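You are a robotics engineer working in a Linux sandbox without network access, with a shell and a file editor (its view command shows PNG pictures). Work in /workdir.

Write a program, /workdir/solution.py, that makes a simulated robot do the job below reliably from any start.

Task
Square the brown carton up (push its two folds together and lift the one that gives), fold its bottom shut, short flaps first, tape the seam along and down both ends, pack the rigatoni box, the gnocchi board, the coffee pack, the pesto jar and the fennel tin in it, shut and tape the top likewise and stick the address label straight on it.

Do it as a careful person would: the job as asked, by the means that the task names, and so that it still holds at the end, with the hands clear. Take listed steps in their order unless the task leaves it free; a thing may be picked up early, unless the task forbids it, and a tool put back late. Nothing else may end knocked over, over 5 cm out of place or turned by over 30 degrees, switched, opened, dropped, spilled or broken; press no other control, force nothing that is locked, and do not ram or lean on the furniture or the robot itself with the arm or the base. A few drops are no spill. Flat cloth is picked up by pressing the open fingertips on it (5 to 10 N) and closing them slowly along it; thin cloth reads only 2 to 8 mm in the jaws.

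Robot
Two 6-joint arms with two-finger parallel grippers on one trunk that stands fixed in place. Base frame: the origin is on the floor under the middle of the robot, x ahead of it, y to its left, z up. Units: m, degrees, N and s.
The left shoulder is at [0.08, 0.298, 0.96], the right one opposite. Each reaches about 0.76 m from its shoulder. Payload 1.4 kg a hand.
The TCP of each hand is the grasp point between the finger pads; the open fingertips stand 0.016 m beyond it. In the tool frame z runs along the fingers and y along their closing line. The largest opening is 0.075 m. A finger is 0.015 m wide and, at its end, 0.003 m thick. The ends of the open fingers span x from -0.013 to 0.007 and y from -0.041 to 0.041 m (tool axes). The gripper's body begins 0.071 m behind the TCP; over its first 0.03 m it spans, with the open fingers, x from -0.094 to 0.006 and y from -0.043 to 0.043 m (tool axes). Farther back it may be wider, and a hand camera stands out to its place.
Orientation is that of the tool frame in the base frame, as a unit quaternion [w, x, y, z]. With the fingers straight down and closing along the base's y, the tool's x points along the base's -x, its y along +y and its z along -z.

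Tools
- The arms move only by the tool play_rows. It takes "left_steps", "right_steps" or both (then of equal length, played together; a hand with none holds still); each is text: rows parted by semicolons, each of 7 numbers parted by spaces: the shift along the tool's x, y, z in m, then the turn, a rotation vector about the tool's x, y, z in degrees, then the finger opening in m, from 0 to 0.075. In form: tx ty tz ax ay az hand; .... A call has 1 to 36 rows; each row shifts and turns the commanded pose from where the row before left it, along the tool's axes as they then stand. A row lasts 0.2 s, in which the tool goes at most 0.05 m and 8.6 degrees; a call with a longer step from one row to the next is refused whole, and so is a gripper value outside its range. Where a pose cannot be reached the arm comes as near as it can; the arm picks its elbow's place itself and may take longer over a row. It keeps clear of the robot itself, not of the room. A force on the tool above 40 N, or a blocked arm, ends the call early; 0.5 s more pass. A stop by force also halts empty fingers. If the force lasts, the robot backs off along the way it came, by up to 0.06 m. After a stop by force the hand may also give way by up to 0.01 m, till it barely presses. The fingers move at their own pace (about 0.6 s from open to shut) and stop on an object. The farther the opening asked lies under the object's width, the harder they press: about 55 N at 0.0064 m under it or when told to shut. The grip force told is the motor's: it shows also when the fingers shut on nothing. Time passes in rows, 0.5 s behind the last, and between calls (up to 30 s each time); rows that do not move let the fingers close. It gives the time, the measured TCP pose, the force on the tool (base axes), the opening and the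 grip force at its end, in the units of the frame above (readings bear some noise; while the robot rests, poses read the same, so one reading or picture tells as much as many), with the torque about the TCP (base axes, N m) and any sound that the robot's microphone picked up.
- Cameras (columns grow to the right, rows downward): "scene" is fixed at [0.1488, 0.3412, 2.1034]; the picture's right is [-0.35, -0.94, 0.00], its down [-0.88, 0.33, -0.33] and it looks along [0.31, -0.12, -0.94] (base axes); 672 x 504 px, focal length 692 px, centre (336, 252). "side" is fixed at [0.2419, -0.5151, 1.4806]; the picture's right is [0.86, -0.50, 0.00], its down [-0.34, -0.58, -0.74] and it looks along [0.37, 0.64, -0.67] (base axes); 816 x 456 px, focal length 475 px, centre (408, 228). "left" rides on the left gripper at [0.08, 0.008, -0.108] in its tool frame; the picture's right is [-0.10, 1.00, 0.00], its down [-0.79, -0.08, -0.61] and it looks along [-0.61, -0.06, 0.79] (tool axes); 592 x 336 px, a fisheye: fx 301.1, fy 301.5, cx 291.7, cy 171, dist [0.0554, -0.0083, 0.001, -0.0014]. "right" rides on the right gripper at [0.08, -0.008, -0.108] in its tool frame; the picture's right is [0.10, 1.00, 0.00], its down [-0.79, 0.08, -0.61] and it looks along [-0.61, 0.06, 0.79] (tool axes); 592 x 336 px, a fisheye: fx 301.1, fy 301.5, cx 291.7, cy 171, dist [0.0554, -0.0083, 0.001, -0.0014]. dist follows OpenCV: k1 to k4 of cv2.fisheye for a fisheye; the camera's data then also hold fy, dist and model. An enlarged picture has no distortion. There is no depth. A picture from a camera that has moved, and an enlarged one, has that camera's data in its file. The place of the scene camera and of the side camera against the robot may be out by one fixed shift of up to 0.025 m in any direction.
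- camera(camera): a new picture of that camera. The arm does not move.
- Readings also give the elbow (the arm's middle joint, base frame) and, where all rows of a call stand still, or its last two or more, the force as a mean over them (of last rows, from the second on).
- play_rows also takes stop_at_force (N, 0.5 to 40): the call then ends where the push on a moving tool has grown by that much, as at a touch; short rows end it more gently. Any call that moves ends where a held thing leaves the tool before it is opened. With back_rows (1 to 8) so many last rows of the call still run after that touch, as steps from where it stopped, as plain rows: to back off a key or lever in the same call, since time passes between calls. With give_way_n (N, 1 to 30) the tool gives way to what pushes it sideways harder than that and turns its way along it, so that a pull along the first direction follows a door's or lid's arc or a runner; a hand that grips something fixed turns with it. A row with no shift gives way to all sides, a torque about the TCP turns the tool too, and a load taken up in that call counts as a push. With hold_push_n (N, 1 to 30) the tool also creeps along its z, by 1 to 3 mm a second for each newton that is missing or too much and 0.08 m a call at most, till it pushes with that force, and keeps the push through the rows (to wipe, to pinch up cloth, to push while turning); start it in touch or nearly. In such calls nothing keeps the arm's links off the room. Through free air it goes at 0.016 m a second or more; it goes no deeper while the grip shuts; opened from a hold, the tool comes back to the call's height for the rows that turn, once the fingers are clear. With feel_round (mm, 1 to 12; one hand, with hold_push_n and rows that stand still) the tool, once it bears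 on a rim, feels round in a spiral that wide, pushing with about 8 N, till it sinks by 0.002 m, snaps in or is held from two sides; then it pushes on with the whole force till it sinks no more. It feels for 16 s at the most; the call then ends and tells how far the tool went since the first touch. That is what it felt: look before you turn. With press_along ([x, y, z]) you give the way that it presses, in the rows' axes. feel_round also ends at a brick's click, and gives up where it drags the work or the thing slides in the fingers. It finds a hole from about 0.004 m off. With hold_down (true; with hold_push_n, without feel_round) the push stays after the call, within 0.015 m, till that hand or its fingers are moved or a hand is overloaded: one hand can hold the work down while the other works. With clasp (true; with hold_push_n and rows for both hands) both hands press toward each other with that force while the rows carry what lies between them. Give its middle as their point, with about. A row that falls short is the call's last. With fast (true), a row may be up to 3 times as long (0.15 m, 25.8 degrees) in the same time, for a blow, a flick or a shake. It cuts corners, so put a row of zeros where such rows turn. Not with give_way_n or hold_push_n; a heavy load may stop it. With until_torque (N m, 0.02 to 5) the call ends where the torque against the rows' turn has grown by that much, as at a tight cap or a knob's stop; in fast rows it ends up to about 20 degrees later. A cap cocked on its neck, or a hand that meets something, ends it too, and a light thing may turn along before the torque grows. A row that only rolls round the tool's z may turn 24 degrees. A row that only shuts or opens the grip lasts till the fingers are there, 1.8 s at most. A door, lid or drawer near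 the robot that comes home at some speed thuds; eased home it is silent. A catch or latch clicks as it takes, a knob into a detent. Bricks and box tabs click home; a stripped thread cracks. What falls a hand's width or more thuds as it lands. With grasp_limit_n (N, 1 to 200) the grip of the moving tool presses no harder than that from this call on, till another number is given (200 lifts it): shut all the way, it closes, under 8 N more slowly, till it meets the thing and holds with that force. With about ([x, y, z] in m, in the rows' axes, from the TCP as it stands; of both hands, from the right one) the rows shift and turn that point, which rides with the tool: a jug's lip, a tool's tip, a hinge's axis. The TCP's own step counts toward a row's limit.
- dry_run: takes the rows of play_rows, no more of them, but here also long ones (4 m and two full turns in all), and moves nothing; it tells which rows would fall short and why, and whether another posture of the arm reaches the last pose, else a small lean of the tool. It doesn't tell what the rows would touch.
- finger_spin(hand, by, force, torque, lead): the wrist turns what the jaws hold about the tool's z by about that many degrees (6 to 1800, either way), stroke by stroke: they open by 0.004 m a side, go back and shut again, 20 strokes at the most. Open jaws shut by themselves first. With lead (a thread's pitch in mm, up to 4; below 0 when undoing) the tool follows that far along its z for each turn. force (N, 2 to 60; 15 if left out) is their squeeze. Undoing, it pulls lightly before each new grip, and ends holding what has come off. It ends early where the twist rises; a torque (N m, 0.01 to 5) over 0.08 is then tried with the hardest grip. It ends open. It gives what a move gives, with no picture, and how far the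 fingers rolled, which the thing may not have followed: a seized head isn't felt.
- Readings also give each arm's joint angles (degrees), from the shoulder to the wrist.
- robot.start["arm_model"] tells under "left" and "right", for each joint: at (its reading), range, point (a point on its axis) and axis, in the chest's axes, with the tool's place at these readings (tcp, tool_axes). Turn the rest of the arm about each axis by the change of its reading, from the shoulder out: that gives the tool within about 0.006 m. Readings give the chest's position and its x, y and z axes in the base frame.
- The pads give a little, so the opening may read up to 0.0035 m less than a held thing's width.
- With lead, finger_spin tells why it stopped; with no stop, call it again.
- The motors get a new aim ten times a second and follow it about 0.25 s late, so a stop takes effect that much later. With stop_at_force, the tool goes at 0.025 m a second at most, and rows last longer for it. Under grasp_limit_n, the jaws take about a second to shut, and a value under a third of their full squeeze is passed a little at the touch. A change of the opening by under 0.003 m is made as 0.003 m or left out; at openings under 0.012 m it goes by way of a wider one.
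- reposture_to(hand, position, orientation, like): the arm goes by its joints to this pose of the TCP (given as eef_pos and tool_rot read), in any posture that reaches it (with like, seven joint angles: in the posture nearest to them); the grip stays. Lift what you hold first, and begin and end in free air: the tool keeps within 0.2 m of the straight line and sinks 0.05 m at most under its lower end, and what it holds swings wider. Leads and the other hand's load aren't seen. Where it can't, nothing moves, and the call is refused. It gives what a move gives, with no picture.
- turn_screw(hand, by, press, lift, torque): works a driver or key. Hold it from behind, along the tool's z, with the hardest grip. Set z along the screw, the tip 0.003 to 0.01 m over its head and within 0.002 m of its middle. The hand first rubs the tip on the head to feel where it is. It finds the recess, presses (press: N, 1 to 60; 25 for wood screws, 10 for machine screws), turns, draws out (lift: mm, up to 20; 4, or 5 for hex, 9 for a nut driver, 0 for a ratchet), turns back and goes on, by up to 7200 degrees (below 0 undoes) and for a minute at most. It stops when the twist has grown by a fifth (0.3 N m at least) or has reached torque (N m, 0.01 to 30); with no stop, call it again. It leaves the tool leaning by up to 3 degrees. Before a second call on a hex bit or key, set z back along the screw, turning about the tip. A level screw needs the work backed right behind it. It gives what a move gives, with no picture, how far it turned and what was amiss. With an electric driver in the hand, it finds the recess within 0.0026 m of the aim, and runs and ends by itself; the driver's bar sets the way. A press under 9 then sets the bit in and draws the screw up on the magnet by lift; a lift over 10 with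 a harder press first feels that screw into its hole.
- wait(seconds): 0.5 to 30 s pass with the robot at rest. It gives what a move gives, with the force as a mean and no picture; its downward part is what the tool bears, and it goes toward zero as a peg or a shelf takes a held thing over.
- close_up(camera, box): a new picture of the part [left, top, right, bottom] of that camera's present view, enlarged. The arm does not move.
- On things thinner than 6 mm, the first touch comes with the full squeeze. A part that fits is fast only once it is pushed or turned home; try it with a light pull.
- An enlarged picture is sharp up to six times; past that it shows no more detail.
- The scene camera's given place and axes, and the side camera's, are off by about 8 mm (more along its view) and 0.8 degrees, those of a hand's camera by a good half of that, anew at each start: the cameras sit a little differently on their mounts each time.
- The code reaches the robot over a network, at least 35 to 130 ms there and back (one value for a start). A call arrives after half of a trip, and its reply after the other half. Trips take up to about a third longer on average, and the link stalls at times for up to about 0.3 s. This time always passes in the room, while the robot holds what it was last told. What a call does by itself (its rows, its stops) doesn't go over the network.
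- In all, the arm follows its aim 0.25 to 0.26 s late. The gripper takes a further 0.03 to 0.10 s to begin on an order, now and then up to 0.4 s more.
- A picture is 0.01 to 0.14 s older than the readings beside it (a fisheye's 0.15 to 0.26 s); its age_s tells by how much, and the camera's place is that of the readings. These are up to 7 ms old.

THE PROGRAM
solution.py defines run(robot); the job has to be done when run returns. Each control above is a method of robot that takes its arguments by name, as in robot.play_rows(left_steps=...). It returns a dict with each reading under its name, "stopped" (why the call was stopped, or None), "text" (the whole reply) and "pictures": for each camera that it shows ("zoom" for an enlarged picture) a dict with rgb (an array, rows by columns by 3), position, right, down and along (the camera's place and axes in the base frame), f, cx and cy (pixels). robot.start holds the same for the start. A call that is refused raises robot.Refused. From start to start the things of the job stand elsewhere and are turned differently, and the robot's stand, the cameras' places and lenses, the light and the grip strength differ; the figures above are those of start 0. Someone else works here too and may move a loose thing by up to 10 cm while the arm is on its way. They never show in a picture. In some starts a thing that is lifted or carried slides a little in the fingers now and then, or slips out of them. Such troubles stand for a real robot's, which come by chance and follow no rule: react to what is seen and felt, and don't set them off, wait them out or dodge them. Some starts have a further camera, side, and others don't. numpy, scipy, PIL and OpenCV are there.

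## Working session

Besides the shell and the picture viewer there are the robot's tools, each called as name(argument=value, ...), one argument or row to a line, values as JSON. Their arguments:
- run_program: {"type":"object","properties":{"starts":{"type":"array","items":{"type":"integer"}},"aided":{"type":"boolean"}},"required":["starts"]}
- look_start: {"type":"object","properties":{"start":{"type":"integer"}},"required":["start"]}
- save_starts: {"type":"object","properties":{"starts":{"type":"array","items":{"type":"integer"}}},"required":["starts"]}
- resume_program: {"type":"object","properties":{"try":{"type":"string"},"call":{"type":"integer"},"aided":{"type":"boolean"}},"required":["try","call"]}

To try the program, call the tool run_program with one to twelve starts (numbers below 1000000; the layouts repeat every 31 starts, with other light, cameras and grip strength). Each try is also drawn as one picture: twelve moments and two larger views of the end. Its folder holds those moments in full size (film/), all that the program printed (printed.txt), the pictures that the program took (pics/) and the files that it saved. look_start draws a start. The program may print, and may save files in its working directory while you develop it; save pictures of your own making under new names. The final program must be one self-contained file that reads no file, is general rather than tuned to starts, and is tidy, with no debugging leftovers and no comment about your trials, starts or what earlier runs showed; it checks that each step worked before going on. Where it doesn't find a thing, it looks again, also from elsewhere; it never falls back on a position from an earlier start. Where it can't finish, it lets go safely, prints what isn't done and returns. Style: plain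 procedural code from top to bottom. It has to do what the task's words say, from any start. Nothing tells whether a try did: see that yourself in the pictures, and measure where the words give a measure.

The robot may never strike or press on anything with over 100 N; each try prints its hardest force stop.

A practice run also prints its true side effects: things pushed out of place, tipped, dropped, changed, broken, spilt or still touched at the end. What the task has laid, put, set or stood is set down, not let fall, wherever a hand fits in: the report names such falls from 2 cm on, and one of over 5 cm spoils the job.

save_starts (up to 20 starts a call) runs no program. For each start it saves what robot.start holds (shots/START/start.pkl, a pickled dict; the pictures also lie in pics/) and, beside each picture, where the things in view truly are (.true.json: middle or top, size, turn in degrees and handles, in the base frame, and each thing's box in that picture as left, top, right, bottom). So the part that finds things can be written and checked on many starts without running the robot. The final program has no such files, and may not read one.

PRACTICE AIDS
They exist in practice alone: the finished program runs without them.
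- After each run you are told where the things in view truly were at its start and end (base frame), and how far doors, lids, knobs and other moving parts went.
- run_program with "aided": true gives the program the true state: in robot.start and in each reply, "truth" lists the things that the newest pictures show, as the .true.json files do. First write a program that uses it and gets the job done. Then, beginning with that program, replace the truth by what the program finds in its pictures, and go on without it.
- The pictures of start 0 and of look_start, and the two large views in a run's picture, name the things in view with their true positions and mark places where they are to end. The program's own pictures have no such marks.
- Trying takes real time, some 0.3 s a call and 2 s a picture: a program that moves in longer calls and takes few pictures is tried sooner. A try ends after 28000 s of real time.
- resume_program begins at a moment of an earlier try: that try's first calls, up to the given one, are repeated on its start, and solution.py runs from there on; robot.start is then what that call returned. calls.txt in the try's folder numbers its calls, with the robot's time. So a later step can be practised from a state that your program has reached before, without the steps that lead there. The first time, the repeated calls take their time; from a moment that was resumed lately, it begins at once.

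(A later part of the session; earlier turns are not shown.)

View /workdir/runs/074_start93/film.png

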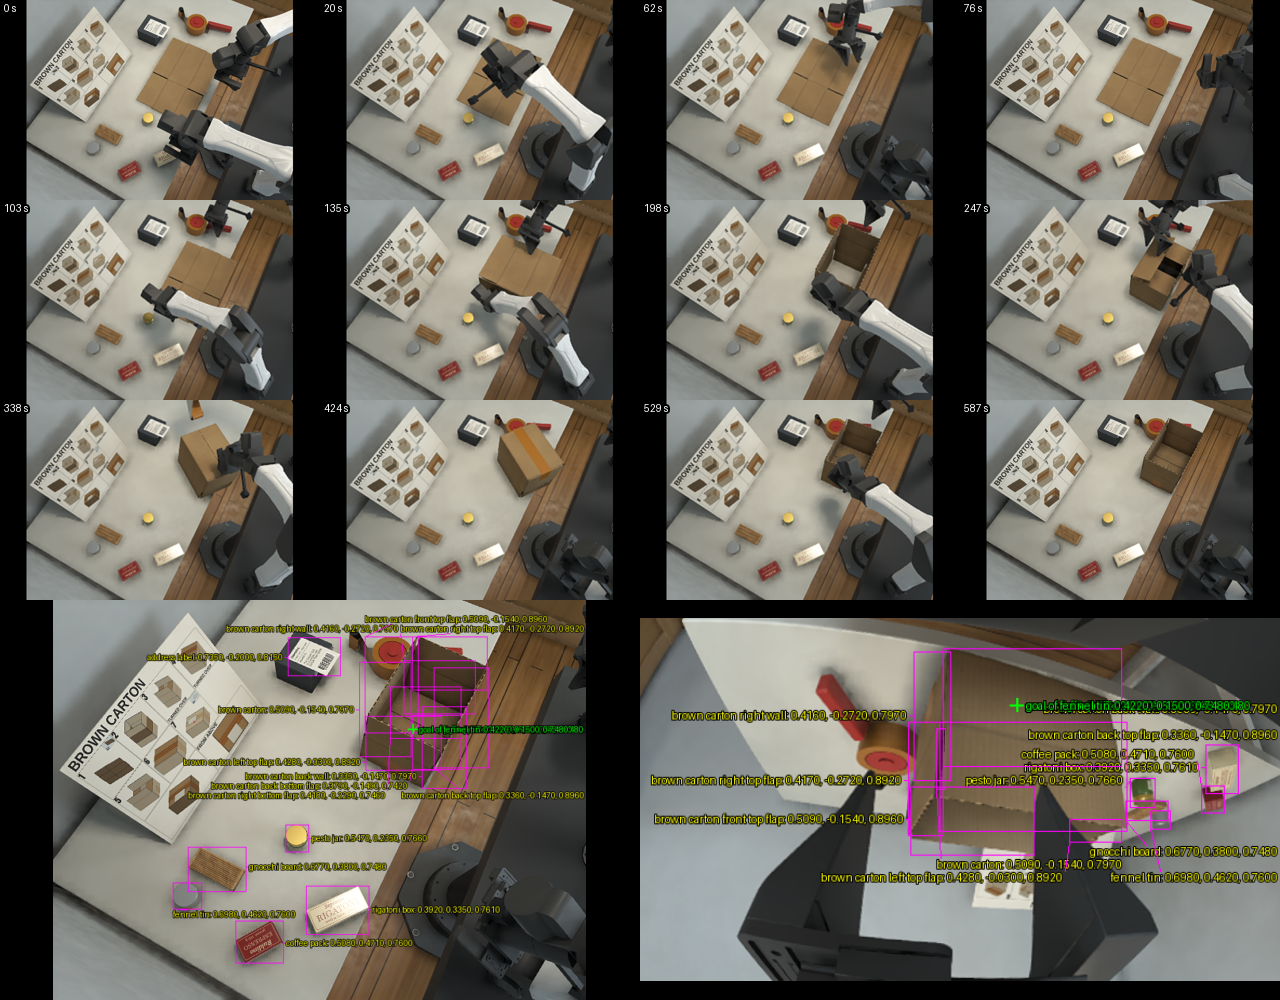

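View /workdir/runs/074_start94/film.png

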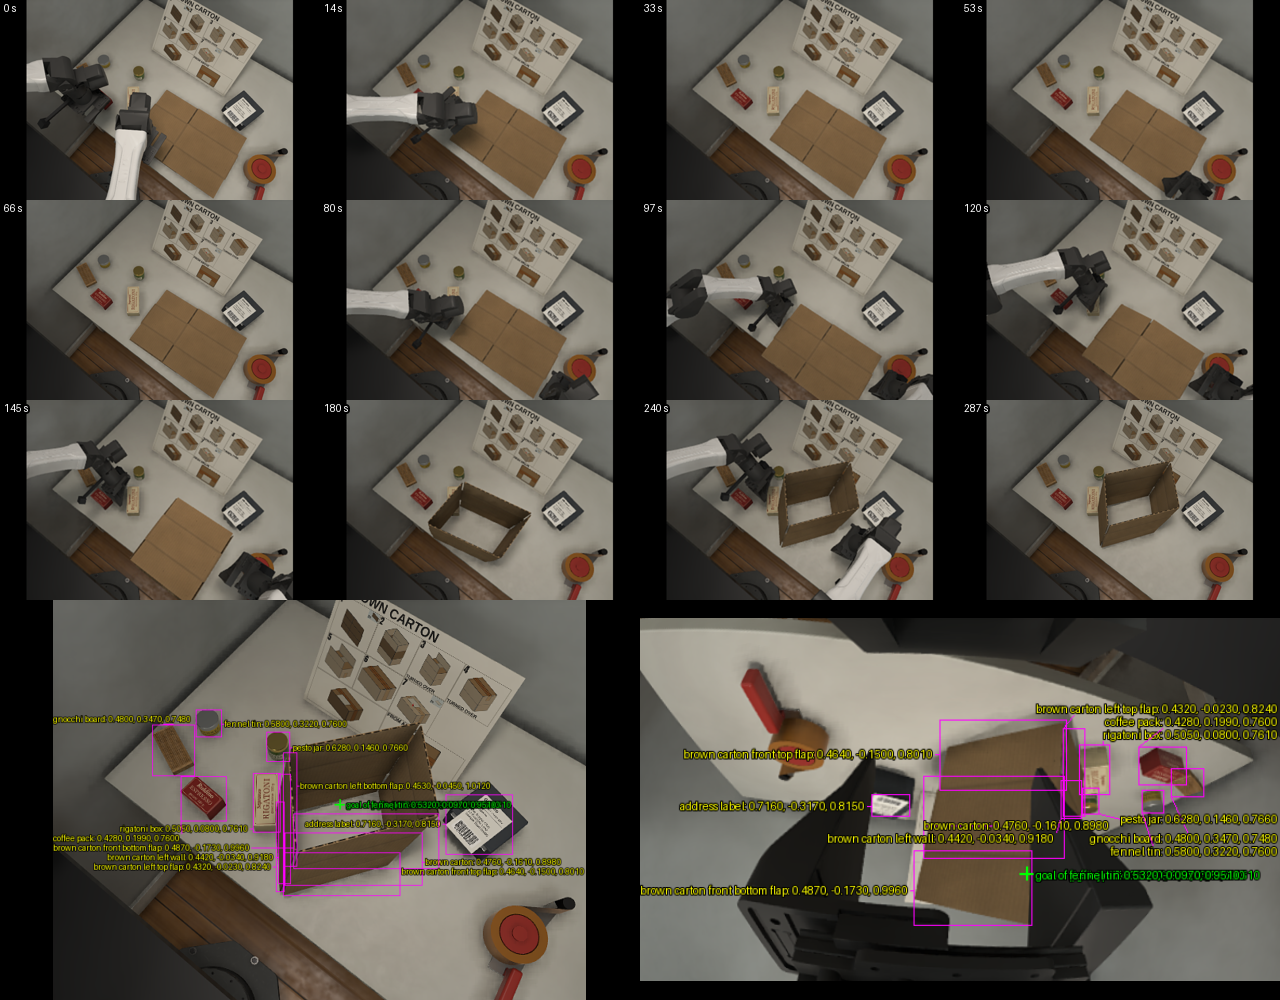

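```bash
cd /workdir; sed -n 1,235p see.py
```

```text
HALF_LONG, HALF_WIDE, WALL, FLAP, CARD = 0.1215, 0.0865, 0.111, 0.086, 0.0032
OPEN, SPRUNG, SHUT = (0, 0, 0, 0), (52, 52, 88, 88), (90, 90, 90, 90)
Box = namedtuple("Box", "c F upper lower angle", defaults=(OPEN, OPEN, 90))
Find = namedtuple("Find", "p yaw score")
Fit = namedtuple("Fit", "support box shape")


def on(box, across, along, up):
    """A point by the carton's own axes, from the middle of its upper rim."""
    return box.c + box.F @ vec(across, along, up)


def heading(F):
    return wrap(bearing(F @ Y) - 90)


def project(pic, P):
    c = (np.asarray(P, float) - pic["position"]) @ np.array([pic["right"], pic["down"], pic["along"]]).T
    if pic.get("model") == "fisheye":
        r = np.hypot(c[..., 0], c[..., 1]) + 1e-9
        t = np.minimum(np.arctan2(r, c[..., 2]), 1.5)
        k = t * (1 + sum(d * t ** (2 * i + 2) for i, d in enumerate(pic["dist"]))) / r
    else:
        k = 1 / np.maximum(c[..., 2], 1e-6)
    return np.stack([pic["cx"] + pic["f"] * k * c[..., 0], pic["cy"] + pic.get("fy", pic["f"]) * k * c[..., 1]], -1)


def sample(image, uv):
    uv = np.clip(uv - 0.5, -9, 9999).astype(np.float32)
    return cv2.remap(image, uv[..., 0], uv[..., 1], cv2.INTER_LINEAR)


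def shifted(pic, position, spin):
    return dict(pic, position=position, **{axis: spin @ pic[axis] for axis in ("right", "down", "along")})


def placed(pic, errors):
    """The picture with its camera where these errors put it. The last six are those of the camera's mount."""
    pic = pic.get("raw", pic)
    position, spin = pic["position"] + errors[-6:-3], turn(errors[-3:])
    if pic["name"] in SIDE:
        p0, R0 = pic["read"]
        p1, R1 = true_pose(pic["name"], p0, R0, errors)
        position, spin = p1 + R1 @ R0.T @ (pic["position"] - p0) + R1 @ errors[-6:-3], R1 @ spin @ R0.T
    return dict(shifted(pic, position, spin), raw=pic)


def developed(pic, camera):
    """Takes the colour cast out of a picture, blacks out the camera's own hand and places the camera."""
    pic = dict(pic, name=camera, red=pic["rgb"][..., 0], read=read_pose(camera) if camera in SIDE else None)
    view, rgb = placed(pic, S.errors[camera]), pic["rgb"].astype(np.float32) + 1
    if camera in SIDE:
        p, R = pose(camera)
        half, hidden = width(camera) / 2, np.zeros(pic["rgb"].shape[:2], np.uint8)
        finger = [vec(0.008, half, 0.018), vec(0.008, half + 0.006, 0.018), vec(-0.014, half, 0.018),
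                  vec(-0.003, half + 0.034, -0.062), vec(-0.08, half + 0.034, -0.062), vec(-0.08, half, -0.062),
                  vec(0.008, half, -0.062), vec(-0.014, half + 0.006, 0.018)]
        plate = [vec(x, y, z) for x in (-0.09, 0.008) for y in (-0.048, 0.048) for z in (-0.095, -0.06)]
        for part in (finger, finger * vec(1, -1, 1), plate):
            cv2.fillConvexPoly(hidden, cv2.convexHull(project(view, p + np.array(part) @ R.T).astype(np.int32)), 1)
        rgb[cv2.dilate(hidden, np.ones((15, 15), np.uint8)) > 0] = 0
    if camera not in S.white:
        table = np.stack(np.meshgrid(np.arange(0.33, 0.66, 0.01), np.arange(-0.5, 0.44, 0.01), [TABLE]), -1)[:, :, 0]
        colours = sample(rgb, project(view, table)).reshape(-1, 3)
        colours = colours[colours.min(1) > 1]
        white = np.median(colours[colours[:, 2] >= np.percentile(colours[:, 2], 75)], 0)
        S.white[camera] = white / white[1]
    pic["rgb"] = view["rgb"] = rgb / S.white[camera].astype(np.float32)
    return view


def snap(camera, middle=None, radius=0.3):
    """A new picture; from the scene camera, an enlarged one of what lies within the radius of the middle."""
    if middle is None or camera in SIDE:
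        return developed(call("camera", camera=camera)["pictures"][camera], camera)
    whole = S.overview
    size = vec(*whole["rgb"].shape[1::-1])
    half = np.minimum(size / 2, size / size[1] * radius * whole["f"] / np.linalg.norm(middle - whole["position"]))
    centre = np.clip(project(placed(whole, S.errors[camera]), middle), half, size - half)
    box = [int(v) for v in (*(centre - half), *(centre + half))]
    return developed(call("close_up", camera=camera, box=box)["pictures"]["zoom"], camera)


def adjust(misfit, x, spread, scale, rounds=3, prior=0.0):
    """Robust least squares for x, which is expected within the spread of the prior."""
    for _ in range(rounds):
        r = misfit(x)
        J = np.column_stack([(misfit(x + 0.001 * d) - r) / 0.001 for d in np.diag(spread)])
        w = 1 / (scale ** 2 + r ** 2)
        x = x - spread * np.linalg.solve(J.T @ (w[:, None] * J) + np.eye(len(x)), J.T @ (w * r) + (x - prior) / spread)
    return x


def shape_of(box):
    """The angle between the walls, then how far the upper and the lower flaps are folded in: near, far, right, left."""
    return vec(box.angle, *box.upper, *box.lower)


def is_lying(box):
    return box.F[2, 0] > 0.5


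def slabs(box, bent=0.0):
    """Walls and flaps as a corner and three edges each."""
    shape = shape_of(box) + bent
    across = 0.17 * vec(sin(shape[0]), -cos(shape[0]), 0)
    near = -across / 2 - 0.12 * Y
    parts = []
    for k, (start, run) in enumerate(((near + 0.24 * Y, -0.24 * Y), (near + across, 0.24 * Y),
                                      (near, across), (near + 0.24 * Y + across, -across))):
        along, low = unit(run), 0.004 * (k > 1)
        out = np.cross(along, Z)
        parts.append([start - 0.0025 * along - low * Z, run + 0.005 * along, (2 * low - WALL) * Z, CARD * out])
        for angle, hinge, up in ((shape[1 + k], -low * Z, Z), (shape[5 + k], (low - WALL) * Z, -Z)):
            face = sin(angle) * up + cos(angle) * out
            parts.append([start + hinge + 0.001 * along + CARD / 2 * (out - face), run - 0.002 * along,
                          FLAP * (cos(angle) * up - sin(angle) * out), CARD * face])
    parts = np.array(parts) @ box.F.T
    parts[:, 0] += box.c
    if is_lying(box):
        parts[:, 0, 2] += TABLE + CARD + 0.085 * sin(shape[0]) - box.c[2]
    return parts


RIM = np.array([(1, *where, side) for t in np.linspace(0.08, 0.92, 8) for end in (0, 1) for side in (0, 1)
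                for where in ((t, end), (end, t))])


def outline(pic, parts):
    """Points on the slabs' outline in a picture: their slab, their place on it and a step outward."""
    slab, spot = np.repeat(np.arange(len(parts)), len(RIM)), np.tile(RIM, (len(parts), 1))
    P = np.einsum("nk,nkj->nj", spot, parts[slab])
    edge = np.where(spot[:, 1:2] % 1 > 0, parts[slab, 1], parts[slab, 2])
    out = np.cross(edge, P - pic["position"])
    out *= np.sign((out * (P - parts[slab, 0] - parts[slab, 1:].sum(1) / 2)).sum(1, keepdims=True))
    out /= np.linalg.norm(out, axis=1, keepdims=True) + 1e-12
    inverse = np.linalg.inv(parts[:, 1:])
    eye = np.einsum("mj,mjk->mk", pic["position"] - parts[:, 0], inverse)
    free = np.ones(len(P), bool)
    for step in (0.0002, 0.008):
        ray = np.einsum("nj,mjk->nmk", P + step * out - pic["position"], inverse) + 1e-12
        a, b = -eye / ray, (1 - eye) / ray
        free &= (np.minimum(a, b).max(2) > np.maximum(a, b).min(2)).all(1)
    uv = project(pic, P)
    along = project(pic, P + 0.01 * edge) - uv
    normal = along[:, ::-1] * vec(1, -1) / (np.linalg.norm(along, axis=1, keepdims=True) + 1e-12)
    normal *= np.sign((normal * (project(pic, P + 0.001 * out) - uv)).sum(1, keepdims=True))
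    free &= sample(pic["rgb"], uv[None])[0].min(1) > 1
    return slab[free], spot[free], uv[free], normal[free]


def brownness(rgb):
    return (rgb[..., 0] - rgb[..., 2]) / (rgb.sum(-1) + 20)


def card_edges(pic, parts, reach):
    """Looks across the outline, so many pixels each way, for where brown card ends on a pale ground.

    Gives the points that it found, and how many it should have found."""
    slab, spot, uv, normal = outline(pic, parts)
    if len(uv) == 0:
        return slab, spot, uv, normal, 0
    steps = np.arange(-reach - 4, reach + 4.01, 0.5)
    rgb = sample(pic["rgb"], uv[:, None] + steps[:, None] * normal[:, None])
    inner, outer = rgb[:, :-16], rgb[:, 16:]
    fits = (brownness(inner) > 0.11) & (brownness(outer) < 0.06) & (outer[..., 2] > 1.05 * inner[..., 2])
    tint = rgb[..., 0] - 1.6 * rgb[..., 2]
    fall = (tint[:, :-4] - tint[:, 4:])[:, 5:-5]
    strength = fall[:, 1:-1] * fits
    rows, best = np.arange(len(uv)), (strength / (1 + (steps[8:-8] / reach) ** 2)).argmax(1)
    a, b, c = (fall[rows, best + k] for k in range(3))
    off = steps[8 + best] + 0.5 * np.clip(0.5 * (a - c) / np.minimum(a - 2 * b + c, -1e-6), -1, 1)
    good = strength[rows, best] > 12
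    ray = np.einsum("nk,nkj->nj", spot, parts[slab]) - pic["position"]
    before_table = pic["position"][0] + ray[:, 0] * (TABLE - pic["position"][2]) / np.minimum(ray[:, 2], -1e-6) > S.edge
    return slab[good], spot[good], (uv + off[:, None] * normal)[good], normal[good], (good | before_table).sum()


def edge_misfit(pic, parts, edges):
    slab, spot, uv, normal, _ = edges
    return ((project(pic, np.einsum("nk,nkj->nj", spot, parts[slab])) - uv) * normal).sum(1)


def moved(box, by):
    """The carton shifted on the table and turned."""
    return box._replace(c=box.c + vec(by[0], by[1], 0), F=rz(by[2]) @ box.F)


FINGER_END = vec(0.0047, 0.0398, 0.0148)
ARM_SPREAD = np.r_[[2.0] * 6, [0.012] * 3, [0.005] * 3, [0.5] * 3]
SCENE_SPREAD = np.r_[[0.018] * 3, [0.8] * 3]


def finger_ends(pic, errors):
    """Where the picture should show the ends of the wide open fingers."""
    p, R = true_pose(pic["name"], *pic["read"], errors)
    return project(placed(pic, errors), p + FINGER_END * [[1, -1, 1], [1, 1, 1]] @ R.T)


def seen_finger_ends(pics):
    """The ends of the two dark shapes that stay in all pictures of one hand."""
    still = np.percentile([pic["red"] for pic in pics], 70, axis=0).astype(np.float32)
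    ends = []
    for u, v in finger_ends(pics[0], np.zeros(15)).astype(int):
        part = cv2.resize(still[v - 30:v + 40, u - 40:u + 40], None, fx=4, fy=4)
        dark = part < (np.percentile(part, 2) + np.median(part)) / 2
        _, pieces, stats, _ = cv2.connectedComponentsWithStats(dark.astype(np.uint8))
        rows, columns = np.nonzero(pieces == 1 + stats[1:, cv2.CC_STAT_AREA].argmax())
        end = rows < rows.min() + 8
        ends.append((u - 40 + (columns[end].mean() + 0.5) / 4, v - 30 + (rows[end].mean() + 0.5) / 4))
    return np.array(ends)


def calibrate(pics, box):
    """Finds the errors of both arms and of the cameras from pictures of the flat carton; gives the carton."""
    parts, edges = slabs(box), []
    for pic in pics:
        def loose(x):
            return shifted(pic, pic["position"] + x[:3], turn(x[3:]))
        x = np.zeros(6)
        for reach in (40, 30, 20, 10, 5, 3):
            found = card_edges(loose(x), parts, reach)
            x = adjust(lambda x: edge_misfit(loose(x), parts, found), x, np.r_[[0.015] * 3, [4.0] * 3], reach / 5)
        edges.append(found)

    def unpacked(x):
        errors = {"left": x[:15], "right": x[15:30], "scene": x[30:36]}
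        return errors, [placed(pic, errors[pic["name"]]) for pic in pics], slabs(moved(box, x[36:]))

    def misfit(x):
        errors, views, parts = unpacked(x)
        fingers = [np.tile((finger_ends(own[h][0], errors[h]) - ends[h]).ravel(), 40) for h in SIDE]
        return np.concatenate([edge_misfit(view, parts, found) for view, found in zip(views, edges)] + fingers)
```

```bash
cd /workdir; cat plan.py; cat ana.py
```

```text
CAMERA = vec(0.08, 0, -0.108)
REST, ASIDE = vec(8, -55, 130, 75, 90, 0), vec(50, -20, 100, 45, 90, 0)
ROLLER, HUB, HANDLE, GUN_MASS = 0.012, vec(-0.099, 0.06, 0), vec(-0.193, 0.036, -0.003), vec(-0.113, 0.045, 0)


def block(middle, yaw, length, breadth, top, bottom=TABLE):
    return vec(middle[0], middle[1], (top + bottom) / 2), rz(yaw), vec(length, breadth, top - bottom) / 2


STAND = block((0, 0), 0, 0.316, 0.86, 0.893, 0.82)


def loose_blocks(without=None):
    """The goods on the table, the label's feeder and the tape gun."""
    blocks = [block(at.p, at.yaw, S.shapes[name].size[0], S.shapes[name].size[-1], at.p[2])
              for name, at in S.goods.items() if name != without]
    if S.label:
        blocks.append(block(S.label.p + 0.026 * rz(S.label.yaw) @ X, S.label.yaw, 0.15, 0.14, 0.82))
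    if S.gun:
        G = rz(S.gun.yaw)
        blocks += [block(S.gun.p, S.gun.yaw, 0.11, 0.11, 0.8), block(S.gun.p + G @ vec(-0.04, -0.035, 0), S.gun.yaw, 0.32, 0.06, 0.8)]
    return blocks


def room_blocks():
    """The table, the robot's stand, all that lies to the left of the goods, and the leaflet's place behind them."""
    return [block((0.5, 0), 0, 3, 3, TABLE, 0), STAND,
            block((0.5, S.bounds[1] + 0.5), 0, 3, 1, 2), block((S.bounds[0] + 0.5, 0.11), 0, 1, 0.46, 1.0)]


def carton_block(box):
    return block(box.c, heading(box.F), 2 * HALF_WIDE + 0.01, 2 * HALF_LONG + 0.01, box.c[2] + FLAP * cos(min(box.upper)))


def gaps(points, blocks):
    """How far each point is from the nearest block."""
    middle, F, half = (np.array(part) for part in zip(*blocks))
    d = np.abs(np.einsum("...mj,mjk->...mk", points[..., None, :] - middle, F)) - half
    return (np.linalg.norm(np.maximum(d, 0), axis=-1) + np.minimum(d.max(-1), 0)).min(-1)


def to_spare(hand, way):
    """How many degrees the joints have left at a waypoint; below 0, it is out of reach."""
    errors = S.errors[hand]
    q, spare = solve_arm(hand, way.p - errors[6:9], way.R)
    return min(spare + 3, (q - errors[:6] - LIMITS[:, 0]).min(), (LIMITS[:, 1] - q + errors[:6]).min(), q[2] - 24 + min(spare, 0))


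def strain(pairs, blocks=()):
    """How many degrees the joints lack for these waypoints of the hands, plus the millimetres that they lack in room."""
    total = 0.0
    for hand, way in (item for pair in pairs for item in pair.items()):
        points, radii = arm_balls(hand, way)
        elbow_bound = ramp(points[-1, 0], [-0.05, 0.15], [0.38, S.bounds[1]])
        from_stand = (gaps(points, [STAND]) - radii).min()
        lacks = [0.028 - from_stand, 3 * (0.021 - from_stand), points[-1, 1] + radii[-1] - elbow_bound]
        if blocks:
            lacks.append(0.012 - (gaps(points, blocks) - radii).min())
        total += max(0, 3 - to_spare(hand, way)) + 1000 * np.maximum(0, lacks).sum()
    return total


def cheapest(options, extra):
    """Of pairs of a cost and a choice, the one that costs least when the extra cost of its choice is added."""
    best = (np.inf, None)
    for cost, choice in sorted(options, key=lambda option: option[0]):
        if cost < best[0]:
            best = min(best, (cost + extra(choice), choice), key=lambda option: option[0])
    return best


def arm_balls(hand, way):
    """The arm from its elbow on, as middles and radii."""
    q = solve_arm(hand, way.p, way.R)[0]
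    shoulder, elbow, pitch, wrist, _, _ = arm_points(hand, q)
    half = (0.075 if way.grip is None else way.grip) / 2
    fingers = [(x, s * y, z, r) for s in (1, -1) for x, y, z, r in
               ((0.003, half + 0.001, 0.012, 0.003), (-0.009, half + 0.001, 0.012, 0.003), (-0.004, half + 0.006, -0.015, 0.007),
                (-0.03, half + 0.006, -0.015, 0.007), (-0.012, half + 0.022, -0.058, 0.009), (-0.07, half + 0.022, -0.058, 0.009),
                (-0.005, 0.035, -0.083, 0.012), (-0.083, 0.035, -0.083, 0.012))]
    own = np.array(fingers + [(-0.044, 0, -0.125, 0.032), (-0.044, 0, -0.166, 0.035), (*CAMERA, 0.022)])
    motor = wrist + 0.065 * unit(np.cross(np.cross(Z, pitch - shoulder), pitch - wrist))
    points = np.vstack([way.p + own[:, :3] @ way.R.T, motor, np.linspace(pitch, elbow, 5)])
    return points, np.r_[own[:, 3], 0.03, [0.042] * 5]


def leeway(hand, way, blocks):
    """The room between the arm and the blocks."""
    points, radii = arm_balls(hand, way)
    return (gaps(points, blocks) - radii).min()


def get_to(goals, rest=0):
    """Like travel, with a second try after backing off."""
    if not tried(travel, goals, rest):
        travel(goals, rest)


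def look_at(hand, target, distance, azimuths, blocks=()):
    """Takes a picture of the target with the hand's camera, from as steeply above as the arm allows."""
    blocks, now = [*blocks, *room_blocks(), *loose_blocks()], solve_arm(hand, *S.cmd[hand][:2])[0]

    def view(azimuth, tilt):
        R = tool(azimuth, tilt - 20)
        way = Way(target - distance * tool(azimuth, tilt) @ Z - R @ CAMERA, R, 0.075)
        swing = np.abs(solve_arm(hand, way.p, R)[0] - now).max()
        return tilt + 0.1 * swing + 9999 * max(0, 0.025 - leeway(hand, way, blocks)) + 50 * strain([{hand: way}]), way

    get_to({hand: min((view(a, t) for a in azimuths for t in range(0, 61, 10)), key=lambda v: v[0])[1]}, rest=1)
    return snap(hand)


def free_spot(ideal, work, yaws=(0,), extra=lambda box: 0, inset=0.09):
    """The carton as near to the ideal as it stands well on the table, is clear of other things, and lets the hands work."""
    shifts, options = np.arange(-0.18, 0.181, 0.01), []
    moves = np.stack(np.meshgrid(shifts, shifts, [0.0]), -1).reshape(-1, 3)
    for yaw in yaws:
        box = moved(ideal, (0, 0, yaw))
        rim = np.array([on(box, a * HALF_WIDE, b * HALF_LONG, up) for a in (-1, -0.5, 0, 0.5, 1) for b in np.linspace(-1, 1, 7)
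                        for up in (-WALL, -0.04, 0.02, FLAP)]) * vec(1, 1, 0) + (TABLE + 0.01) * Z
        gap = np.array([gaps(moves + point, loose_blocks()) for point in np.unique(rim.round(3), axis=0)]).min(0)
        short = np.maximum(S.edge + inset - middle_of(box)[0], 0.19 - rim[:, 0].min()) - moves[:, 0]
        costs = np.linalg.norm(moves, axis=1) + 0.002 * abs(yaw) + 10 * np.maximum(0, 0.02 - gap) + 20 * np.maximum(0, short)
        options += [(costs[k], moved(box, moves[k])) for k in np.argsort(costs)[:500]]
    return cheapest(options, lambda box: 0.008 * (strain(work(box), loose_blocks()) + extra(box)))[1]


def watch(box):
    """Puts both hands up beside the carton, with their cameras on it."""
    middle = middle_of(box)
    get_to({h: tip(vec(min(middle[0] - 0.07, 0.36), middle[1] + 0.21 * s, middle[2] + 0.17), tool(-65 * s, 28), 0.075)
            for h, s in SIDE.items()}, rest=1)


def carton_pictures(box):
    return [snap("scene", middle_of(box), 0.25), snap("left"), snap("right")]


def go_to_rest():
    rest = {h: Way(*arm_points(h, REST)[4:], 0.075) for h in SIDE}
    away = {h: way for h, way in rest.items() if np.linalg.norm(way.p - S.cmd[h].p) > 0.001 or h in S.adrift}
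    if away:
        get_to(away)


def best_fit(pics, guesses, reach, turns=(0,)):
    """The best fit that begins at one of the guesses or, while none is good, within the reach of them."""
    steps = np.arange(-reach, reach + 0.01, 0.06)
    shifts = [(x, y, a) for a in turns for x in steps for y in steps] + [(0, 0, 20), (0, 0, -20)]
    fits = []
    for shift in sorted(shifts, key=lambda shift: np.linalg.norm(shift * vec(1, 1, 0.004))):
        fits += [fit_carton(pics, moved(box, shift)) for box in guesses]
        if max(fit.support for fit in fits) > 0.6:
            break
    return max(fits, key=lambda fit: fit.support)


def locate(*guesses):
    """Looks where the carton is and how it stands. If it isn't near a guess, looks for it with the arms out of the way."""
    watch(guesses[0])
    fit = best_fit(carton_pictures(guesses[0]), guesses, 0.06)
    if fit.support < 0.42:
        go_to_rest()
        scene = snap("scene", middle_of(guesses[0]), 0.4)
        rough = best_fit([scene], guesses, 0.18, (0, 30, -30)).box
        watch(rough)
        fit = best_fit([scene, snap("left"), snap("right")], [rough, *guesses], 0.06)
        need(fit.support > 0.3, "the carton is not to be seen as it should stand")
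    S.around = [carton_block(fit.box)]
    return fit
import pickle,sys,glob,numpy as np
src=''.join(open(f).read() for f in ['kin.py','mot.py','see.py','plan.py','job.py','pack.py'])+open('dev.py').read()
exec(src)
def states(d):
    f=open(d+'/states.pkl','rb'); L=[]
    while True:
        try: L.append(pickle.load(f))
        except EOFError: return L
def load(st):
    n,d,p,t=st; S.__dict__.update(unplain(d)); TRUTH.clear(); TRUTH.update(t); NC[0]=n
import json
def picture(d,name,st=None):
    j=json.load(open(d+'/pics/'+name+'.json')); cam=name.split('_')[1]; cam='scene' if cam=='zoom' else cam
    pic={k:(vec(*v) if isinstance(v,list) and k!='dist' else v) for k,v in j.items()}; pic['rgb']=np.array(Image.open(d+'/pics/'+name+'.png').convert('RGB'))
    S.last={}
    for h in SIDE:
        q=Rot.from_matrix(S.sent[h][1]).as_quat(); S.last.update({h+'_eef_pos':list(S.sent[h][0]),h+'_tool_rot':[q[3],*q[:3]],h+'_grip_width':S.cmd[h].grip})
    return developed(pic,cam)
def out(*a): sys.stdout.write(' '.join(map(str,a))+'\n')
log=lambda *a:0
def picmap(d):
    calls=[l.split() for l in open(d+'/calls.txt')]; n=[int(c[0]) for c in calls if c[-1] in('camera','close_up')]
    names=sorted(f.split('/')[-1][:-4] for f in glob.glob(d+'/pics/*.png') if not f.split('/')[-1].startswith('000'))
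    names.sort(key=lambda s:int(s.split('_')[0])); return dict(zip(n,names))
```

```bash
cd /workdir; sed -n 235,300p see.py; grep -n "^def " job.py | tr '\n' ' '; cat dev.py | sed -n 1,140p | cut -c1-220 | grep -n "loc_" ; ls runs/074_start93/*.pkl runs/074_start94/*.pkl | tr '\n' ' '
```

```text
        return np.concatenate([edge_misfit(view, parts, found) for view, found in zip(views, edges)] + fingers)

    own = {h: [pic for pic in pics if pic["name"] == h] for h in SIDE}
    ends = {h: seen_finger_ends(own[h]) for h in SIDE}
    x, spread = np.zeros(39), np.r_[ARM_SPREAD / 4, ARM_SPREAD / 4, SCENE_SPREAD, 0.05, 0.05, 5.0]
    for scale in (20, 8, 3, 1.5):
        x = adjust(misfit, x, spread, scale, 2)
    for reach in (8, 4):
        _, views, parts = unpacked(x)
        edges = [card_edges(view, parts, reach) for view in views]
        x = adjust(misfit, x, spread, 1.0, 2)
    S.errors, views, parts = unpacked(x)
    support = {name: sum((np.abs(edge_misfit(view, parts, found)) < 1.5).sum() for view, found in zip(views, edges)
                         if view["name"] == name) / (1 + sum(found[4] for view, found in zip(views, edges) if view["name"] == name))
               for name in S.errors}
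    return moved(box, x[36:]), support


def top_view(pic, middle, half, pixel):
    """The picture as seen from above on the level of the middle; rows run along x, columns along y."""
    xs, ys = (np.arange(-h, h + pixel / 2, pixel) for h in np.broadcast_to(half, 2))
    P = middle + np.stack(np.meshgrid(xs, ys, [0.0], indexing="ij"), -1)[:, :, 0]
    blur = 0.4 * pixel * pic["f"] / np.linalg.norm(middle - pic["position"])
    rgb, uv = pic["rgb"], project(pic, P)
    seen = cv2.erode((sample(rgb, uv).min(2) > 0.5).astype(np.uint8), np.ones((7, 7), np.uint8)) > 0
    return sample(cv2.GaussianBlur(rgb, (0, 0), max(blur, 0.3)), uv), seen, P


def edge_field(image):
    """The edges' directions, as the two parts of their doubled angle, and their strength."""
    gx, gy = (cv2.Sobel(image, cv2.CV_32F, *axis, scale=0.125).reshape(*image.shape[:2], -1) for axis in ((1, 0), (0, 1)))
    return (gx * gx - gy * gy).mean(2), (2 * gx * gy).mean(2), (gx * gx + gy * gy).mean(2)


def footprint(size, yaw):
    """The corners of a rectangle with two sides, or points round a disc with a diameter alone."""
    if len(size) == 1:
        return np.array([rz(a) @ X * size[0] / 2 for a in range(0, 360, 15)])
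    return np.array([rz(yaw) @ vec(a * size[0], b * size[1], 0) / 2 for a, b in ((1, 1), (-1, 1), (-1, -1), (1, -1))])


def stencil(points, pixel):
    """The hull of the points, and the band round it."""
    n = int(np.abs(points[:, :2]).max() / pixel) + 7
    fine = np.zeros((8 * n + 4, 8 * n + 4), np.uint8)
    cv2.fillConvexPoly(fine, cv2.convexHull(np.round(points[:, 1::-1] / pixel * 4 + 4 * n + 1.5).astype(np.int32)), 255)
    inside = cv2.resize(fine, None, fx=0.25, fy=0.25, interpolation=cv2.INTER_AREA).astype(np.float32) / 255
    return inside, cv2.dilate(inside, cv2.getStructuringElement(cv2.MORPH_ELLIPSE, (9, 9))) - inside


def match(pic, middle, half, pixel, size, colour, yaws, depth=0.0, allowed=None):
    """The best place for a level top of some colour, with sides of that depth. The score is 2 at the most."""
    rgb, seen, P = top_view(pic, middle, np.add(half, np.linalg.norm(size) / 2 + depth + 4 * pixel), pixel)
    a, b, strength = edge_field(cv2.GaussianBlur(np.log(rgb + 15), (0, 0), 0.7))
    a, b = (part * seen / (strength + 0.015 ** 2) for part in (a, b))
    tinted = colour(rgb) * seen
    within = (np.abs(P - middle)[..., :2] <= np.add(half, 1e-6)).all(2) & (True if allowed is None else allowed(P))
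    eye, best = pic["position"] - middle, Find(middle, 0.0, -9.0)
    for yaw in yaws if len(size) > 1 else [0]:
        top = footprint(size, yaw)
        inside, band = stencil(np.vstack([top, top + (eye - top) * depth / (eye[2] + depth)]), pixel)
        ka, kb, weight = edge_field(inside)
        score = sum(cv2.filter2D(image.astype(np.float32), -1, kernel, borderType=cv2.BORDER_CONSTANT) for image, kernel in
                    ((a, ka / weight.sum()), (b, kb / weight.sum()), (tinted, inside / inside.sum() - 0.5 * band / band.sum())))
        score = np.where(within, score, -9)
        at = np.unravel_index(score.argmax(), score.shape)
8:def need(result, what): 14:def doubt(place, name): 21:def both(pairs): 25:def put_back(hand): 36:def back_off(): 55:def unload(hand): 60:def tried(action, *args): 71:def study_postures(hand, box, count=10): 97:def study_carton(): 121:def hub_of(handle): 125:def find_gun(close): 144:def on_table(P): 149:def widen_bounds(): 156:def last_seen(name): 160:def note_good(name, found, shape): 166:def table_picture(earlier=None): 181:def free_places(name, gap, blocks=()): 187:def spot_good(pic, name): 197:def spot_goods(names): 208:def faint_match(pic, name, handled, near, half): 217:def seek_good(pic, name, handled): 240:def survey_goods(box): 249:def survey(box): 261:def at_left_fold(base, angle, newtons, off=0.0, up=0.0): 268:def toward_left_fold(base, angle): 272:def at_right_fold(base, gap, angle, newtons, lift=0.005, off=0.0, down=0.0): 279:def round_right_fold(base, angle, newtons=0.0, down=0.0, off=0.0, back=0.0): 286:def base_of(box): 291:def lying_on(base, angles): 295:def at_folds(box, along, off=0.0, up=0.0, newtons=0.0): 302:def slide_flat(box, shift, along): 312:def cramped(box): 321:def make_room(box, bother): 337:def feel_table(base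): 348:def break_creases(base, gap): 368:def roomy_base(base, start): 378:def swing_walls(base, start, end): 401:def square_up(box): 422:def clasping(middle, yaw, pitches, half, newtons=0.0): 429:def easy_pitches(places, half, liked=35): 435:def over_clasp(point, yaw): 439:def clasp(point, yaw, pitches, newtons): 445:def unclasp(point, yaw, pitches): 450:def shift_carton(box, goal): 463:def holding(box): 468:def bring_carton(box, goal): 482:def tipping(box, hold): 486:def tip_over(box, goal, hold): 501:def lying_spot(lower, hold): 505:def tipping_spot(): 509:def stand_up(box, goal, hold): 518:def stand_on_flaps(box): 532:def turn_upright(box): 548:def on_short_flap(box, hand, angle, newtons=0.0, off=0.0): 556:def on_short_flaps(box, angle, newtons=0.0, off=0.0): 560:def astride(box, lean, gap, up, along=0.085, down=0.0): 567:def on_long_flap(box, hand, angle, radius, along, off=0.0, push=ZERO): 580:def inside_long_flaps(box, across, up, newtons=0.0): 585:def spread_long_flaps(box): 594:def fold_short_flaps(box): 611:def lean_far_flap(box): 629:def flap_way(box, hand, angle, newtons=0.0, off=0.0): 635:def press_long_flap(box, hand, backing): 651:def fold_long_flaps(box): 670:def folding(box): 675:def fold_flaps(box): 698:def at_handle(gun, yaw, hand_yaw, up=0.0, grip=None, pivot=HUB, shift=ZERO): 704:def yaw_in_reach(gun, pivot=HUB): 713:def reaches_gun(gun, grasps): 723:def on_hub(hub, up=0.0, newtons=0.0): 727:def drag_gun(): 737:def fetch_gun(anyhow=False): 765:def lay_gun_down(): 780:def return_gun(): 797:def gun_way(box, along, up, slope, forward=0.0, down=0.0): 805:def across_seam(box, up, grip, newtons=0.0, backing=0.0): 809:def beside_seam(box, up, newtons=0.0, forward=0.0): 813:def roller_along(box): 817:def hold_flaps(box): 827:def taping(box): 832:def press_firmer():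 836:def fresh_sounds(): 841:def give_strip_up(why): 846:def check_strip(): 853:def sight_roller(box): 868:def roll_on_wall(box): 890:def roll_along(box, places): 895:def roll_up(box): 923:def roll_to_rim(box): 934:def roll_down(box): 956:def lay_tape(box): 976:def cut_tape(box): 992:def is_taped(box): 1003:def tape_seam(box, next_spot): 1026:def tape_bottom(box): 1030:def tape_top(box): 100:    finally: pickle.dump(([packed(p) for p in KEPT[0]],[tuple(b) for b in guesses],dict(TRUTH),S.gauge,NC[0]),open('loc_%03d.pkl'%NC[0],'wb'))
runs/074_start93/loc_067.pkl runs/074_start93/loc_080.pkl runs/074_start93/loc_092.pkl runs/074_start93/loc_104.pkl runs/074_start93/loc_115.pkl runs/074_start93/loc_155.pkl runs/074_start93/loc_166.pkl runs/074_start93/loc_231.pkl runs/074_start93/loc_242.pkl runs/074_start93/loc_258.pkl runs/074_start93/loc_270.pkl runs/074_start93/loc_282.pkl runs/074_start93/loc_294.pkl runs/074_start93/loc_306.pkl runs/074_start93/mark_s0.pkl runs/074_start93/mark_s1.pkl runs/074_start93/mark_s2.pkl runs/074_start93/mark_s3.pkl runs/074_start93/mark_s4.pkl runs/074_start93/mark_turn0.pkl runs/074_start93/p096_hang.pkl runs/074_start93/p198_half.pkl runs/074_start93/p213_down.pkl runs/074_start93/p250_hang.pkl runs/074_start93/p262_hang.pkl runs/074_start93/p274_hang.pkl runs/074_start93/p286_hang.pkl runs/074_start93/p298_hang.pkl runs/074_start93/states.pkl runs/074_start94/loc_063.pkl runs/074_start94/loc_077.pkl runs/074_start94/loc_089.pkl runs/074_start94/loc_106.pkl runs/074_start94/loc_125.pkl runs/074_start94/mark_s0.pkl runs/074_start94/mark_s1.pkl runs/074_start94/p093_hang.pkl runs/074_start94/p110_hang.pkl runs/074_start94/p121_STOP.pkl runs/074_start94/p124_STOP.pkl runs/074_start94/states.pkl 
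```

```bash
cd /workdir; grep -n "def fit_carton" -B22 -A42 see.py; sed -n 422,546p job.py; sed -n 85,112p dev.py | cut -c1-260
```

```text
341-    return match(pic, rough.p, 0.016, 0.0012, size, colour, rough.yaw + np.arange(-10, 11, 2), depth)
342-
343-
344-def lying(middle, yaw, angle=90, lower=OPEN):
345-    """The carton on its side with its upper end toward the robot, for some angle between its walls."""
346-    F = rz(yaw) @ ry(-90)
347-    return Box(vec(middle[0], middle[1], TABLE + CARD + 0.085 * sin(angle)) + WALL / 2 * F @ Z, F, OPEN, lower, angle)
348-
349-
350-def standing(middle, yaw, upper=OPEN, lower=OPEN):
351-    return Box(vec(middle[0], middle[1], TABLE + WALL + (FLAP if lower == OPEN else CARD)), rz(yaw), upper, lower)
352-
353-
354-def middle_of(box):
355-    return on(box, 0, 0, -WALL / 2)
356-
357-
358-def find_flat_carton(pic):
359-    found = match(pic, vec(0.4, -0.1, TABLE + 0.007), (0.25, 0.3), 0.006, (0.28, 0.412), BROWN, range(-60, 61, 3))
360-    return lying(found.p, found.yaw, 2) if found.score > 1.1 else None
361-
362-
363:def fit_carton(pics, box):
364-    """Fits the carton to its outline in the pictures. Gives the share of the outline that agrees, the carton and its shape."""
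365-    def misfit(x):
366-        parts = slabs(moved(box, x), x[3:])
367-        return np.concatenate([edge_misfit(pic, parts, found) / scale for pic, found, scale in zip(pics, edges, pixels)])
368-
369-    pixels = [0.001 * pic["f"] / np.linalg.norm(middle_of(box) - pic["position"]) for pic in pics]
370-    loose = np.r_[8.0 * (box.lower != SHUT), [3.0 + 17 * (0 < a < 90) for a in box.upper], [2.0 * (box.lower == OPEN)] * 4]
371-    x, spread = np.zeros(12), np.r_[0.02, 0.02, 8.0, loose] / 5 + 1e-6
372-    for millimetres in (45, 35, 25, 16, 10, 7, 5):
373-        edges = [card_edges(pic, slabs(moved(box, x), x[3:]), max(3.0, millimetres * scale)) for pic, scale in zip(pics, pixels)]
374-        x = adjust(misfit, x, spread, max(1.5, millimetres / 5), 2)
375-    return Fit((np.abs(misfit(x)) < 3).sum() / (1 + sum(found[4] for found in edges)), moved(box, x), shape_of(box) + x[3:])
376-
377-
378-def near_table_edge(pic):
379-    """How far ahead the pale table top begins."""
380-    rgb, seen, P = top_view(pic, vec(0.35, -0.05, TABLE), (0.3, 0.5), 0.005)
381-    plain = (tinted((0.92, 1.08), (0.88, 1.12))(rgb) > 0.5) & (rgb[..., 2] > 0.6 * np.percentile(rgb[seen][:, 2], 85))
382-    share = (plain & seen).sum(1) / (seen.sum(1) + 1)
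383-    return P[np.cumsum(share - 0.2).argmin(), 0, 0]
384-
385-
386-def tape_marks(pic, box, places):
387-    """How much the colour beside the seam differs from that farther out, on its fainter side, at places given as along and up."""
388-    P = np.array([[on(box, across, *place) for across in np.arange(-0.049, 0.05, 0.002)] for place in places])
389-    colours = np.log(sample(cv2.GaussianBlur(pic["rgb"], (0, 0), 1), project(pic, P)) + 10)
390-    change = np.array([side[:, 18:23].mean(1) - side[:, 1:8].mean(1) for side in (colours, colours[:, ::-1])])
391-    return np.linalg.norm(change - 0.75 * change.mean(2, keepdims=True), axis=2).min(0)
392-
393-
394-def find_hub(pic, near, half):
395-    """The red disc in the middle of the tape gun's roll."""
396-    rough = match(pic, vec(near[0], near[1], TABLE + 0.052), half, 0.003, (0.074,), RED, None)
397-    return match(pic, rough.p, 0.006, 0.001, (0.074,), RED, None)
398-
399-
400-def find_handle(pic, hub):
401-    """The tape gun's red handle; its yaw points toward the roll."""
402-    rough = match(pic, hub, 0.15, 0.003, (0.132, 0.024), RED, range(0, 180, 6), 0.035,
403-                  lambda P: np.abs(np.linalg.norm(P - hub, axis=-1) - 0.13) < 0.015)
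404-    found = match(pic, rough.p, 0.012, 0.001, (0.132, 0.024), RED, rough.yaw + np.arange(-6, 7), 0.035)
405-    return found._replace(yaw=wrap(found.yaw + 180 * ((hub - found.p) @ rz(found.yaw) @ X < 0)))
def clasping(middle, yaw, pitches, half, newtons=0.0):
    """Both hands, with shut fingers against the short walls. The pitch is one for both, or one for each."""
    F = rz(yaw)
    return {h: tip(middle + F @ vec(0, s * half, 0), F @ ry(-pitch) @ rx(-s * 30) @ DOWN, 0, -s * newtons * F @ Y)
            for (h, s), pitch in zip(SIDE.items(), np.broadcast_to(pitches, 2))}


def easy_pitches(places, half, liked=35):
    """The pitch for each hand that suits it best at all these places, which are a middle and a yaw each."""
    return [cheapest([(0.05 * abs(pitch - liked), pitch) for pitch in range(10, 61, 10)],
                     lambda pitch: strain([{h: clasping(p, yaw, pitch, half)[h]} for p, yaw in places], loose_blocks()))[1] for h in SIDE]


def over_clasp(point, yaw):
    return clasping(point + 0.1 * Z, yaw, easy_pitches([(point + 0.1 * Z, yaw)], 0.17), 0.17)


def clasp(point, yaw, pitches, newtons):
    travel(over_clasp(point, yaw))
    play(both([clasping(point, yaw, pitches, 0.145)]))
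    play(both([clasping(point, yaw, pitches, 0.124), clasping(point, yaw, pitches, 0.124, newtons)]), step=0.007, rest=2)


def unclasp(point, yaw, pitches):
    play(both([clasping(point, yaw, pitches, 0.124), clasping(point, yaw, pitches, 0.15)]), step=0.012)
    play(both([over_clasp(point, yaw)]))


def shift_carton(box, goal):
    """Takes the carton between both hands to another place and turns it. Once it is packed, it slides there."""
    a, b = (middle_of(at) + 0.015 * Z for at in (box, goal))
    yaws, (newtons, lift) = (heading(box.F), heading(goal.F)), (11, 0) if S.packed else (7, 0.015)
    pitches = easy_pitches(list(zip((a, b), yaws)), 0.14)
    clasp(a, yaws[0], pitches, newtons)
    play(both([clasping(a + t * (b - a) + lift * Z, ramp(t, [0, 1], yaws), pitches, 0.124, newtons) for t in np.linspace(0, 1, 8)]),
         step=0.012, swing=5)
    play(both([clasping(b - 0.002 * Z, yaws[1], pitches, 0.124, newtons)]), step=0.006, rest=1)
    peek('shifted')
    unclasp(b, yaws[1], pitches)


def holding(box):
    place = middle_of(box) + 0.015 * Z, heading(box.F)
    return [clasping(*place, easy_pitches([place], 0.14), 0.14)]


def bring_carton(box, goal):
    """Shifts the carton till it is seen at the goal."""
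    for _ in range(3):
        if np.linalg.norm(box.c - goal.c) < 0.02 and abs(heading(box.F) - heading(goal.F)) < 5:
            break
        box = locate(*[goal] if tried(shift_carton, box, goal) else [box, goal]).box
    return box


Hold = namedtuple("Hold", "across up pitches")
OPEN_HOLD = Hold(0, 0.03 - WALL / 2, (62, 55, 30, 3, 3))
RIM_HOLD, WALL_HOLD = Hold(0, -0.01, (45, 40, 20, 0, 17)), Hold(-0.055, -0.066, (45, 40, 20, 0, 17))


def tipping(box, hold):
    return [clasping(on(box, hold.across, 0, hold.up), heading(box.F), hold.pitches[0], 0.14)]


def tip_over(box, goal, hold):
    """Lifts the carton by its short walls at the hold, so that it swings a quarter forward, and sets it down."""
    a, b = (on(at, hold.across, 0, hold.up) for at in (box, goal))
    yaws, last = (heading(box.F), heading(goal.F)), hold.pitches[-1]
    clasp(a, yaws[0], hold.pitches[0], 7)
    peek('clasp')
    high = max(a[2], b[2]) + 0.058
    path = zip((0, 0.6, 1, 1), (min(high, a[2] + 0.06), high, high - 0.012, high - 0.023), hold.pitches[1:])
    play(both([clasping(vec(*(a + t * (b - a))[:2], z), ramp(t, [0, 1], yaws), pitch, 0.124, 7) for t, z, pitch in path]),
         step=0.015, swing=5, rest=2)
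    peek('hang')
    play(both([clasping(b, yaws[1], last, 0.124, 7)]), step=0.008, rest=2)
    unclasp(b, yaws[1], last)


def lying_spot(lower, hold):
    return free_spot(lying((0.44, -0.07), 0, lower=lower), lambda at: tipping(at, hold))


def tipping_spot():
    return free_spot(standing((0.45, -0.08), 0, SHUT), lambda at: tipping(at, WALL_HOLD) + holding(at))


def stand_up(box, goal, hold):
    """Stands the lying carton on its far end and gives what is seen of it then."""
    if strain(tipping(box, hold), loose_blocks()) > 4:
        box = bring_carton(box, lying_spot(box.lower, hold))
    tried(tip_over, box, goal, hold)
    sheared = [goal._replace(angle=angle) for angle in (68, 112) if box.lower == OPEN]
    return locate(goal, lying(on(goal, 0.03, 0, 0), heading(goal.F), lower=box.lower), box, *sheared)


def stand_on_flaps(box):
    """Stands the squared carton on its top flaps, with its bottom up. If it has sheared, the hands square it again."""
    goal = free_spot(standing((0.42, -0.04), 0), folding, (0, -10, 10), inset=0.12)
    for _ in range(3):
        _, box, (angle, *_) = stand_up(box, goal, OPEN_HOLD)
        box = box._replace(angle=90)
        if not is_lying(box):
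            if abs(angle - 90) > 12:
                tried(shift_carton, box, goal)
                box = locate(goal, box).box
            return box
    raise Unfinished("the carton does not stand")


def turn_upright(box):
    """Turns the carton onto its taped bottom, a quarter turn at a time."""
    for _ in range(5):
        if is_lying(box):
            box = stand_up(box, packing_spot(), RIM_HOLD).box
        else:
            if strain(tipping(box, WALL_HOLD), loose_blocks()) > 4:
                box = bring_carton(box, tipping_spot())
            goal = lying_spot(SHUT, RIM_HOLD)
            tried(tip_over, box, Box(on(goal, 0, 0, -WALL), goal.F @ ry(180)), WALL_HOLD)
            box = locate(goal, standing(on(goal, 0, 0, -0.02), heading(goal.F), lower=SHUT), box).box
        if box.lower == SHUT and not is_lying(box):
            return bring_carton(box, packing_spot())
    raise Unfinished("the carton does not get onto its bottom")

_study_carton=study_carton
def study_carton():
    snapshot(); TRUTH.update({t['name']:dict(t,call=0) for t in S.robot.start.get('truth',[])})
    box=_study_carton(); S.gauge=(np.eye(3),ZERO,ZERO)
    if 'brown carton' in TRUTH:
        c=TRUTH['brown carton']; F=rz(c['yaw']+90); S.gauge=(rz(heading(box.F))@F.T,vec(*c['centre'][:2],0)-0.085*F@Y,middle_of(box)*vec(1,1,0))
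    log('cal',(S.gauge[2]-S.gauge[1])*1000,'%.1f'%bearing(S.gauge[0]@X),[S.errors[h][:6].round(1) for h in SIDE]); return box
_carton_pictures=carton_pictures; KEPT=[None]
def carton_pictures(box):
    KEPT[0]=_carton_pictures(box); return KEPT[0]
def packed(pic): return dict({k:v for k,v in pic.items() if k not in('raw','red')},rgb=cv2.imencode('.png',np.clip(np.where(pic['rgb']>0,np.maximum(pic['rgb'],2),0),0,255).astype(np.uint8))[1])
_locate=locate
def locate(*guesses):
    box=guesses[0]; s=''; tm=None; r=None
    try: r=_locate(*guesses)
    finally: pickle.dump(([packed(p) for p in KEPT[0]],[tuple(b) for b in guesses],dict(TRUTH),S.gauge,NC[0]),open('loc_%03d.pkl'%NC[0],'wb'))
    m=middle_of(r.box); S.focus=m; k=[all(np.all(a==b) for a,b in zip(g[2:],r.box[2:])) and is_lying(g)==is_lying(r.box) for g in guesses].index(True)
    s='%.0f,%.0f/%.0f'%(*m[:2]*100,heading(r.box.F))+(' g%d'%k if k else '')+' s%.2f'%r.support
    if np.linalg.norm((r.box.c-box.c)[:2])>0.012: s+=' off %s'%((r.box.c-box.c)[:2]*1000).round(0)
    if abs(r.shape[0]-90)>6: s+=' a%.0f'%r.shape[0]
    if 0<r.box.upper[1]<90: s+=' %s'%r.shape[1:3].round(0)
    new={k:t for k,t in TRUTH.items() if t['call']>NC[0]-4}
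    for p,q in (('brown carton','brown carton back wall'),('brown carton left wall','brown carton right wall')):
        if p in new and q in new: tm=gauge((vec(*new[p]['centre'])+new[q]['centre'])/2)
    if tm is not None and np.linalg.norm((m-tm)[:2])>0.004: s+=' ERR %s'%((m-tm)*1000).round(0)
    a=[w for w in angles().split() if not any(lo<=float(w.split('=')[1])<=hi for lo,hi in ((-4,4),(50,55),(85,93)))]
    log('L%d'%NC[0],s,*a); return r
EASY=dict(unclasp=26,clasp=26,take_good=27,stow=27)
```

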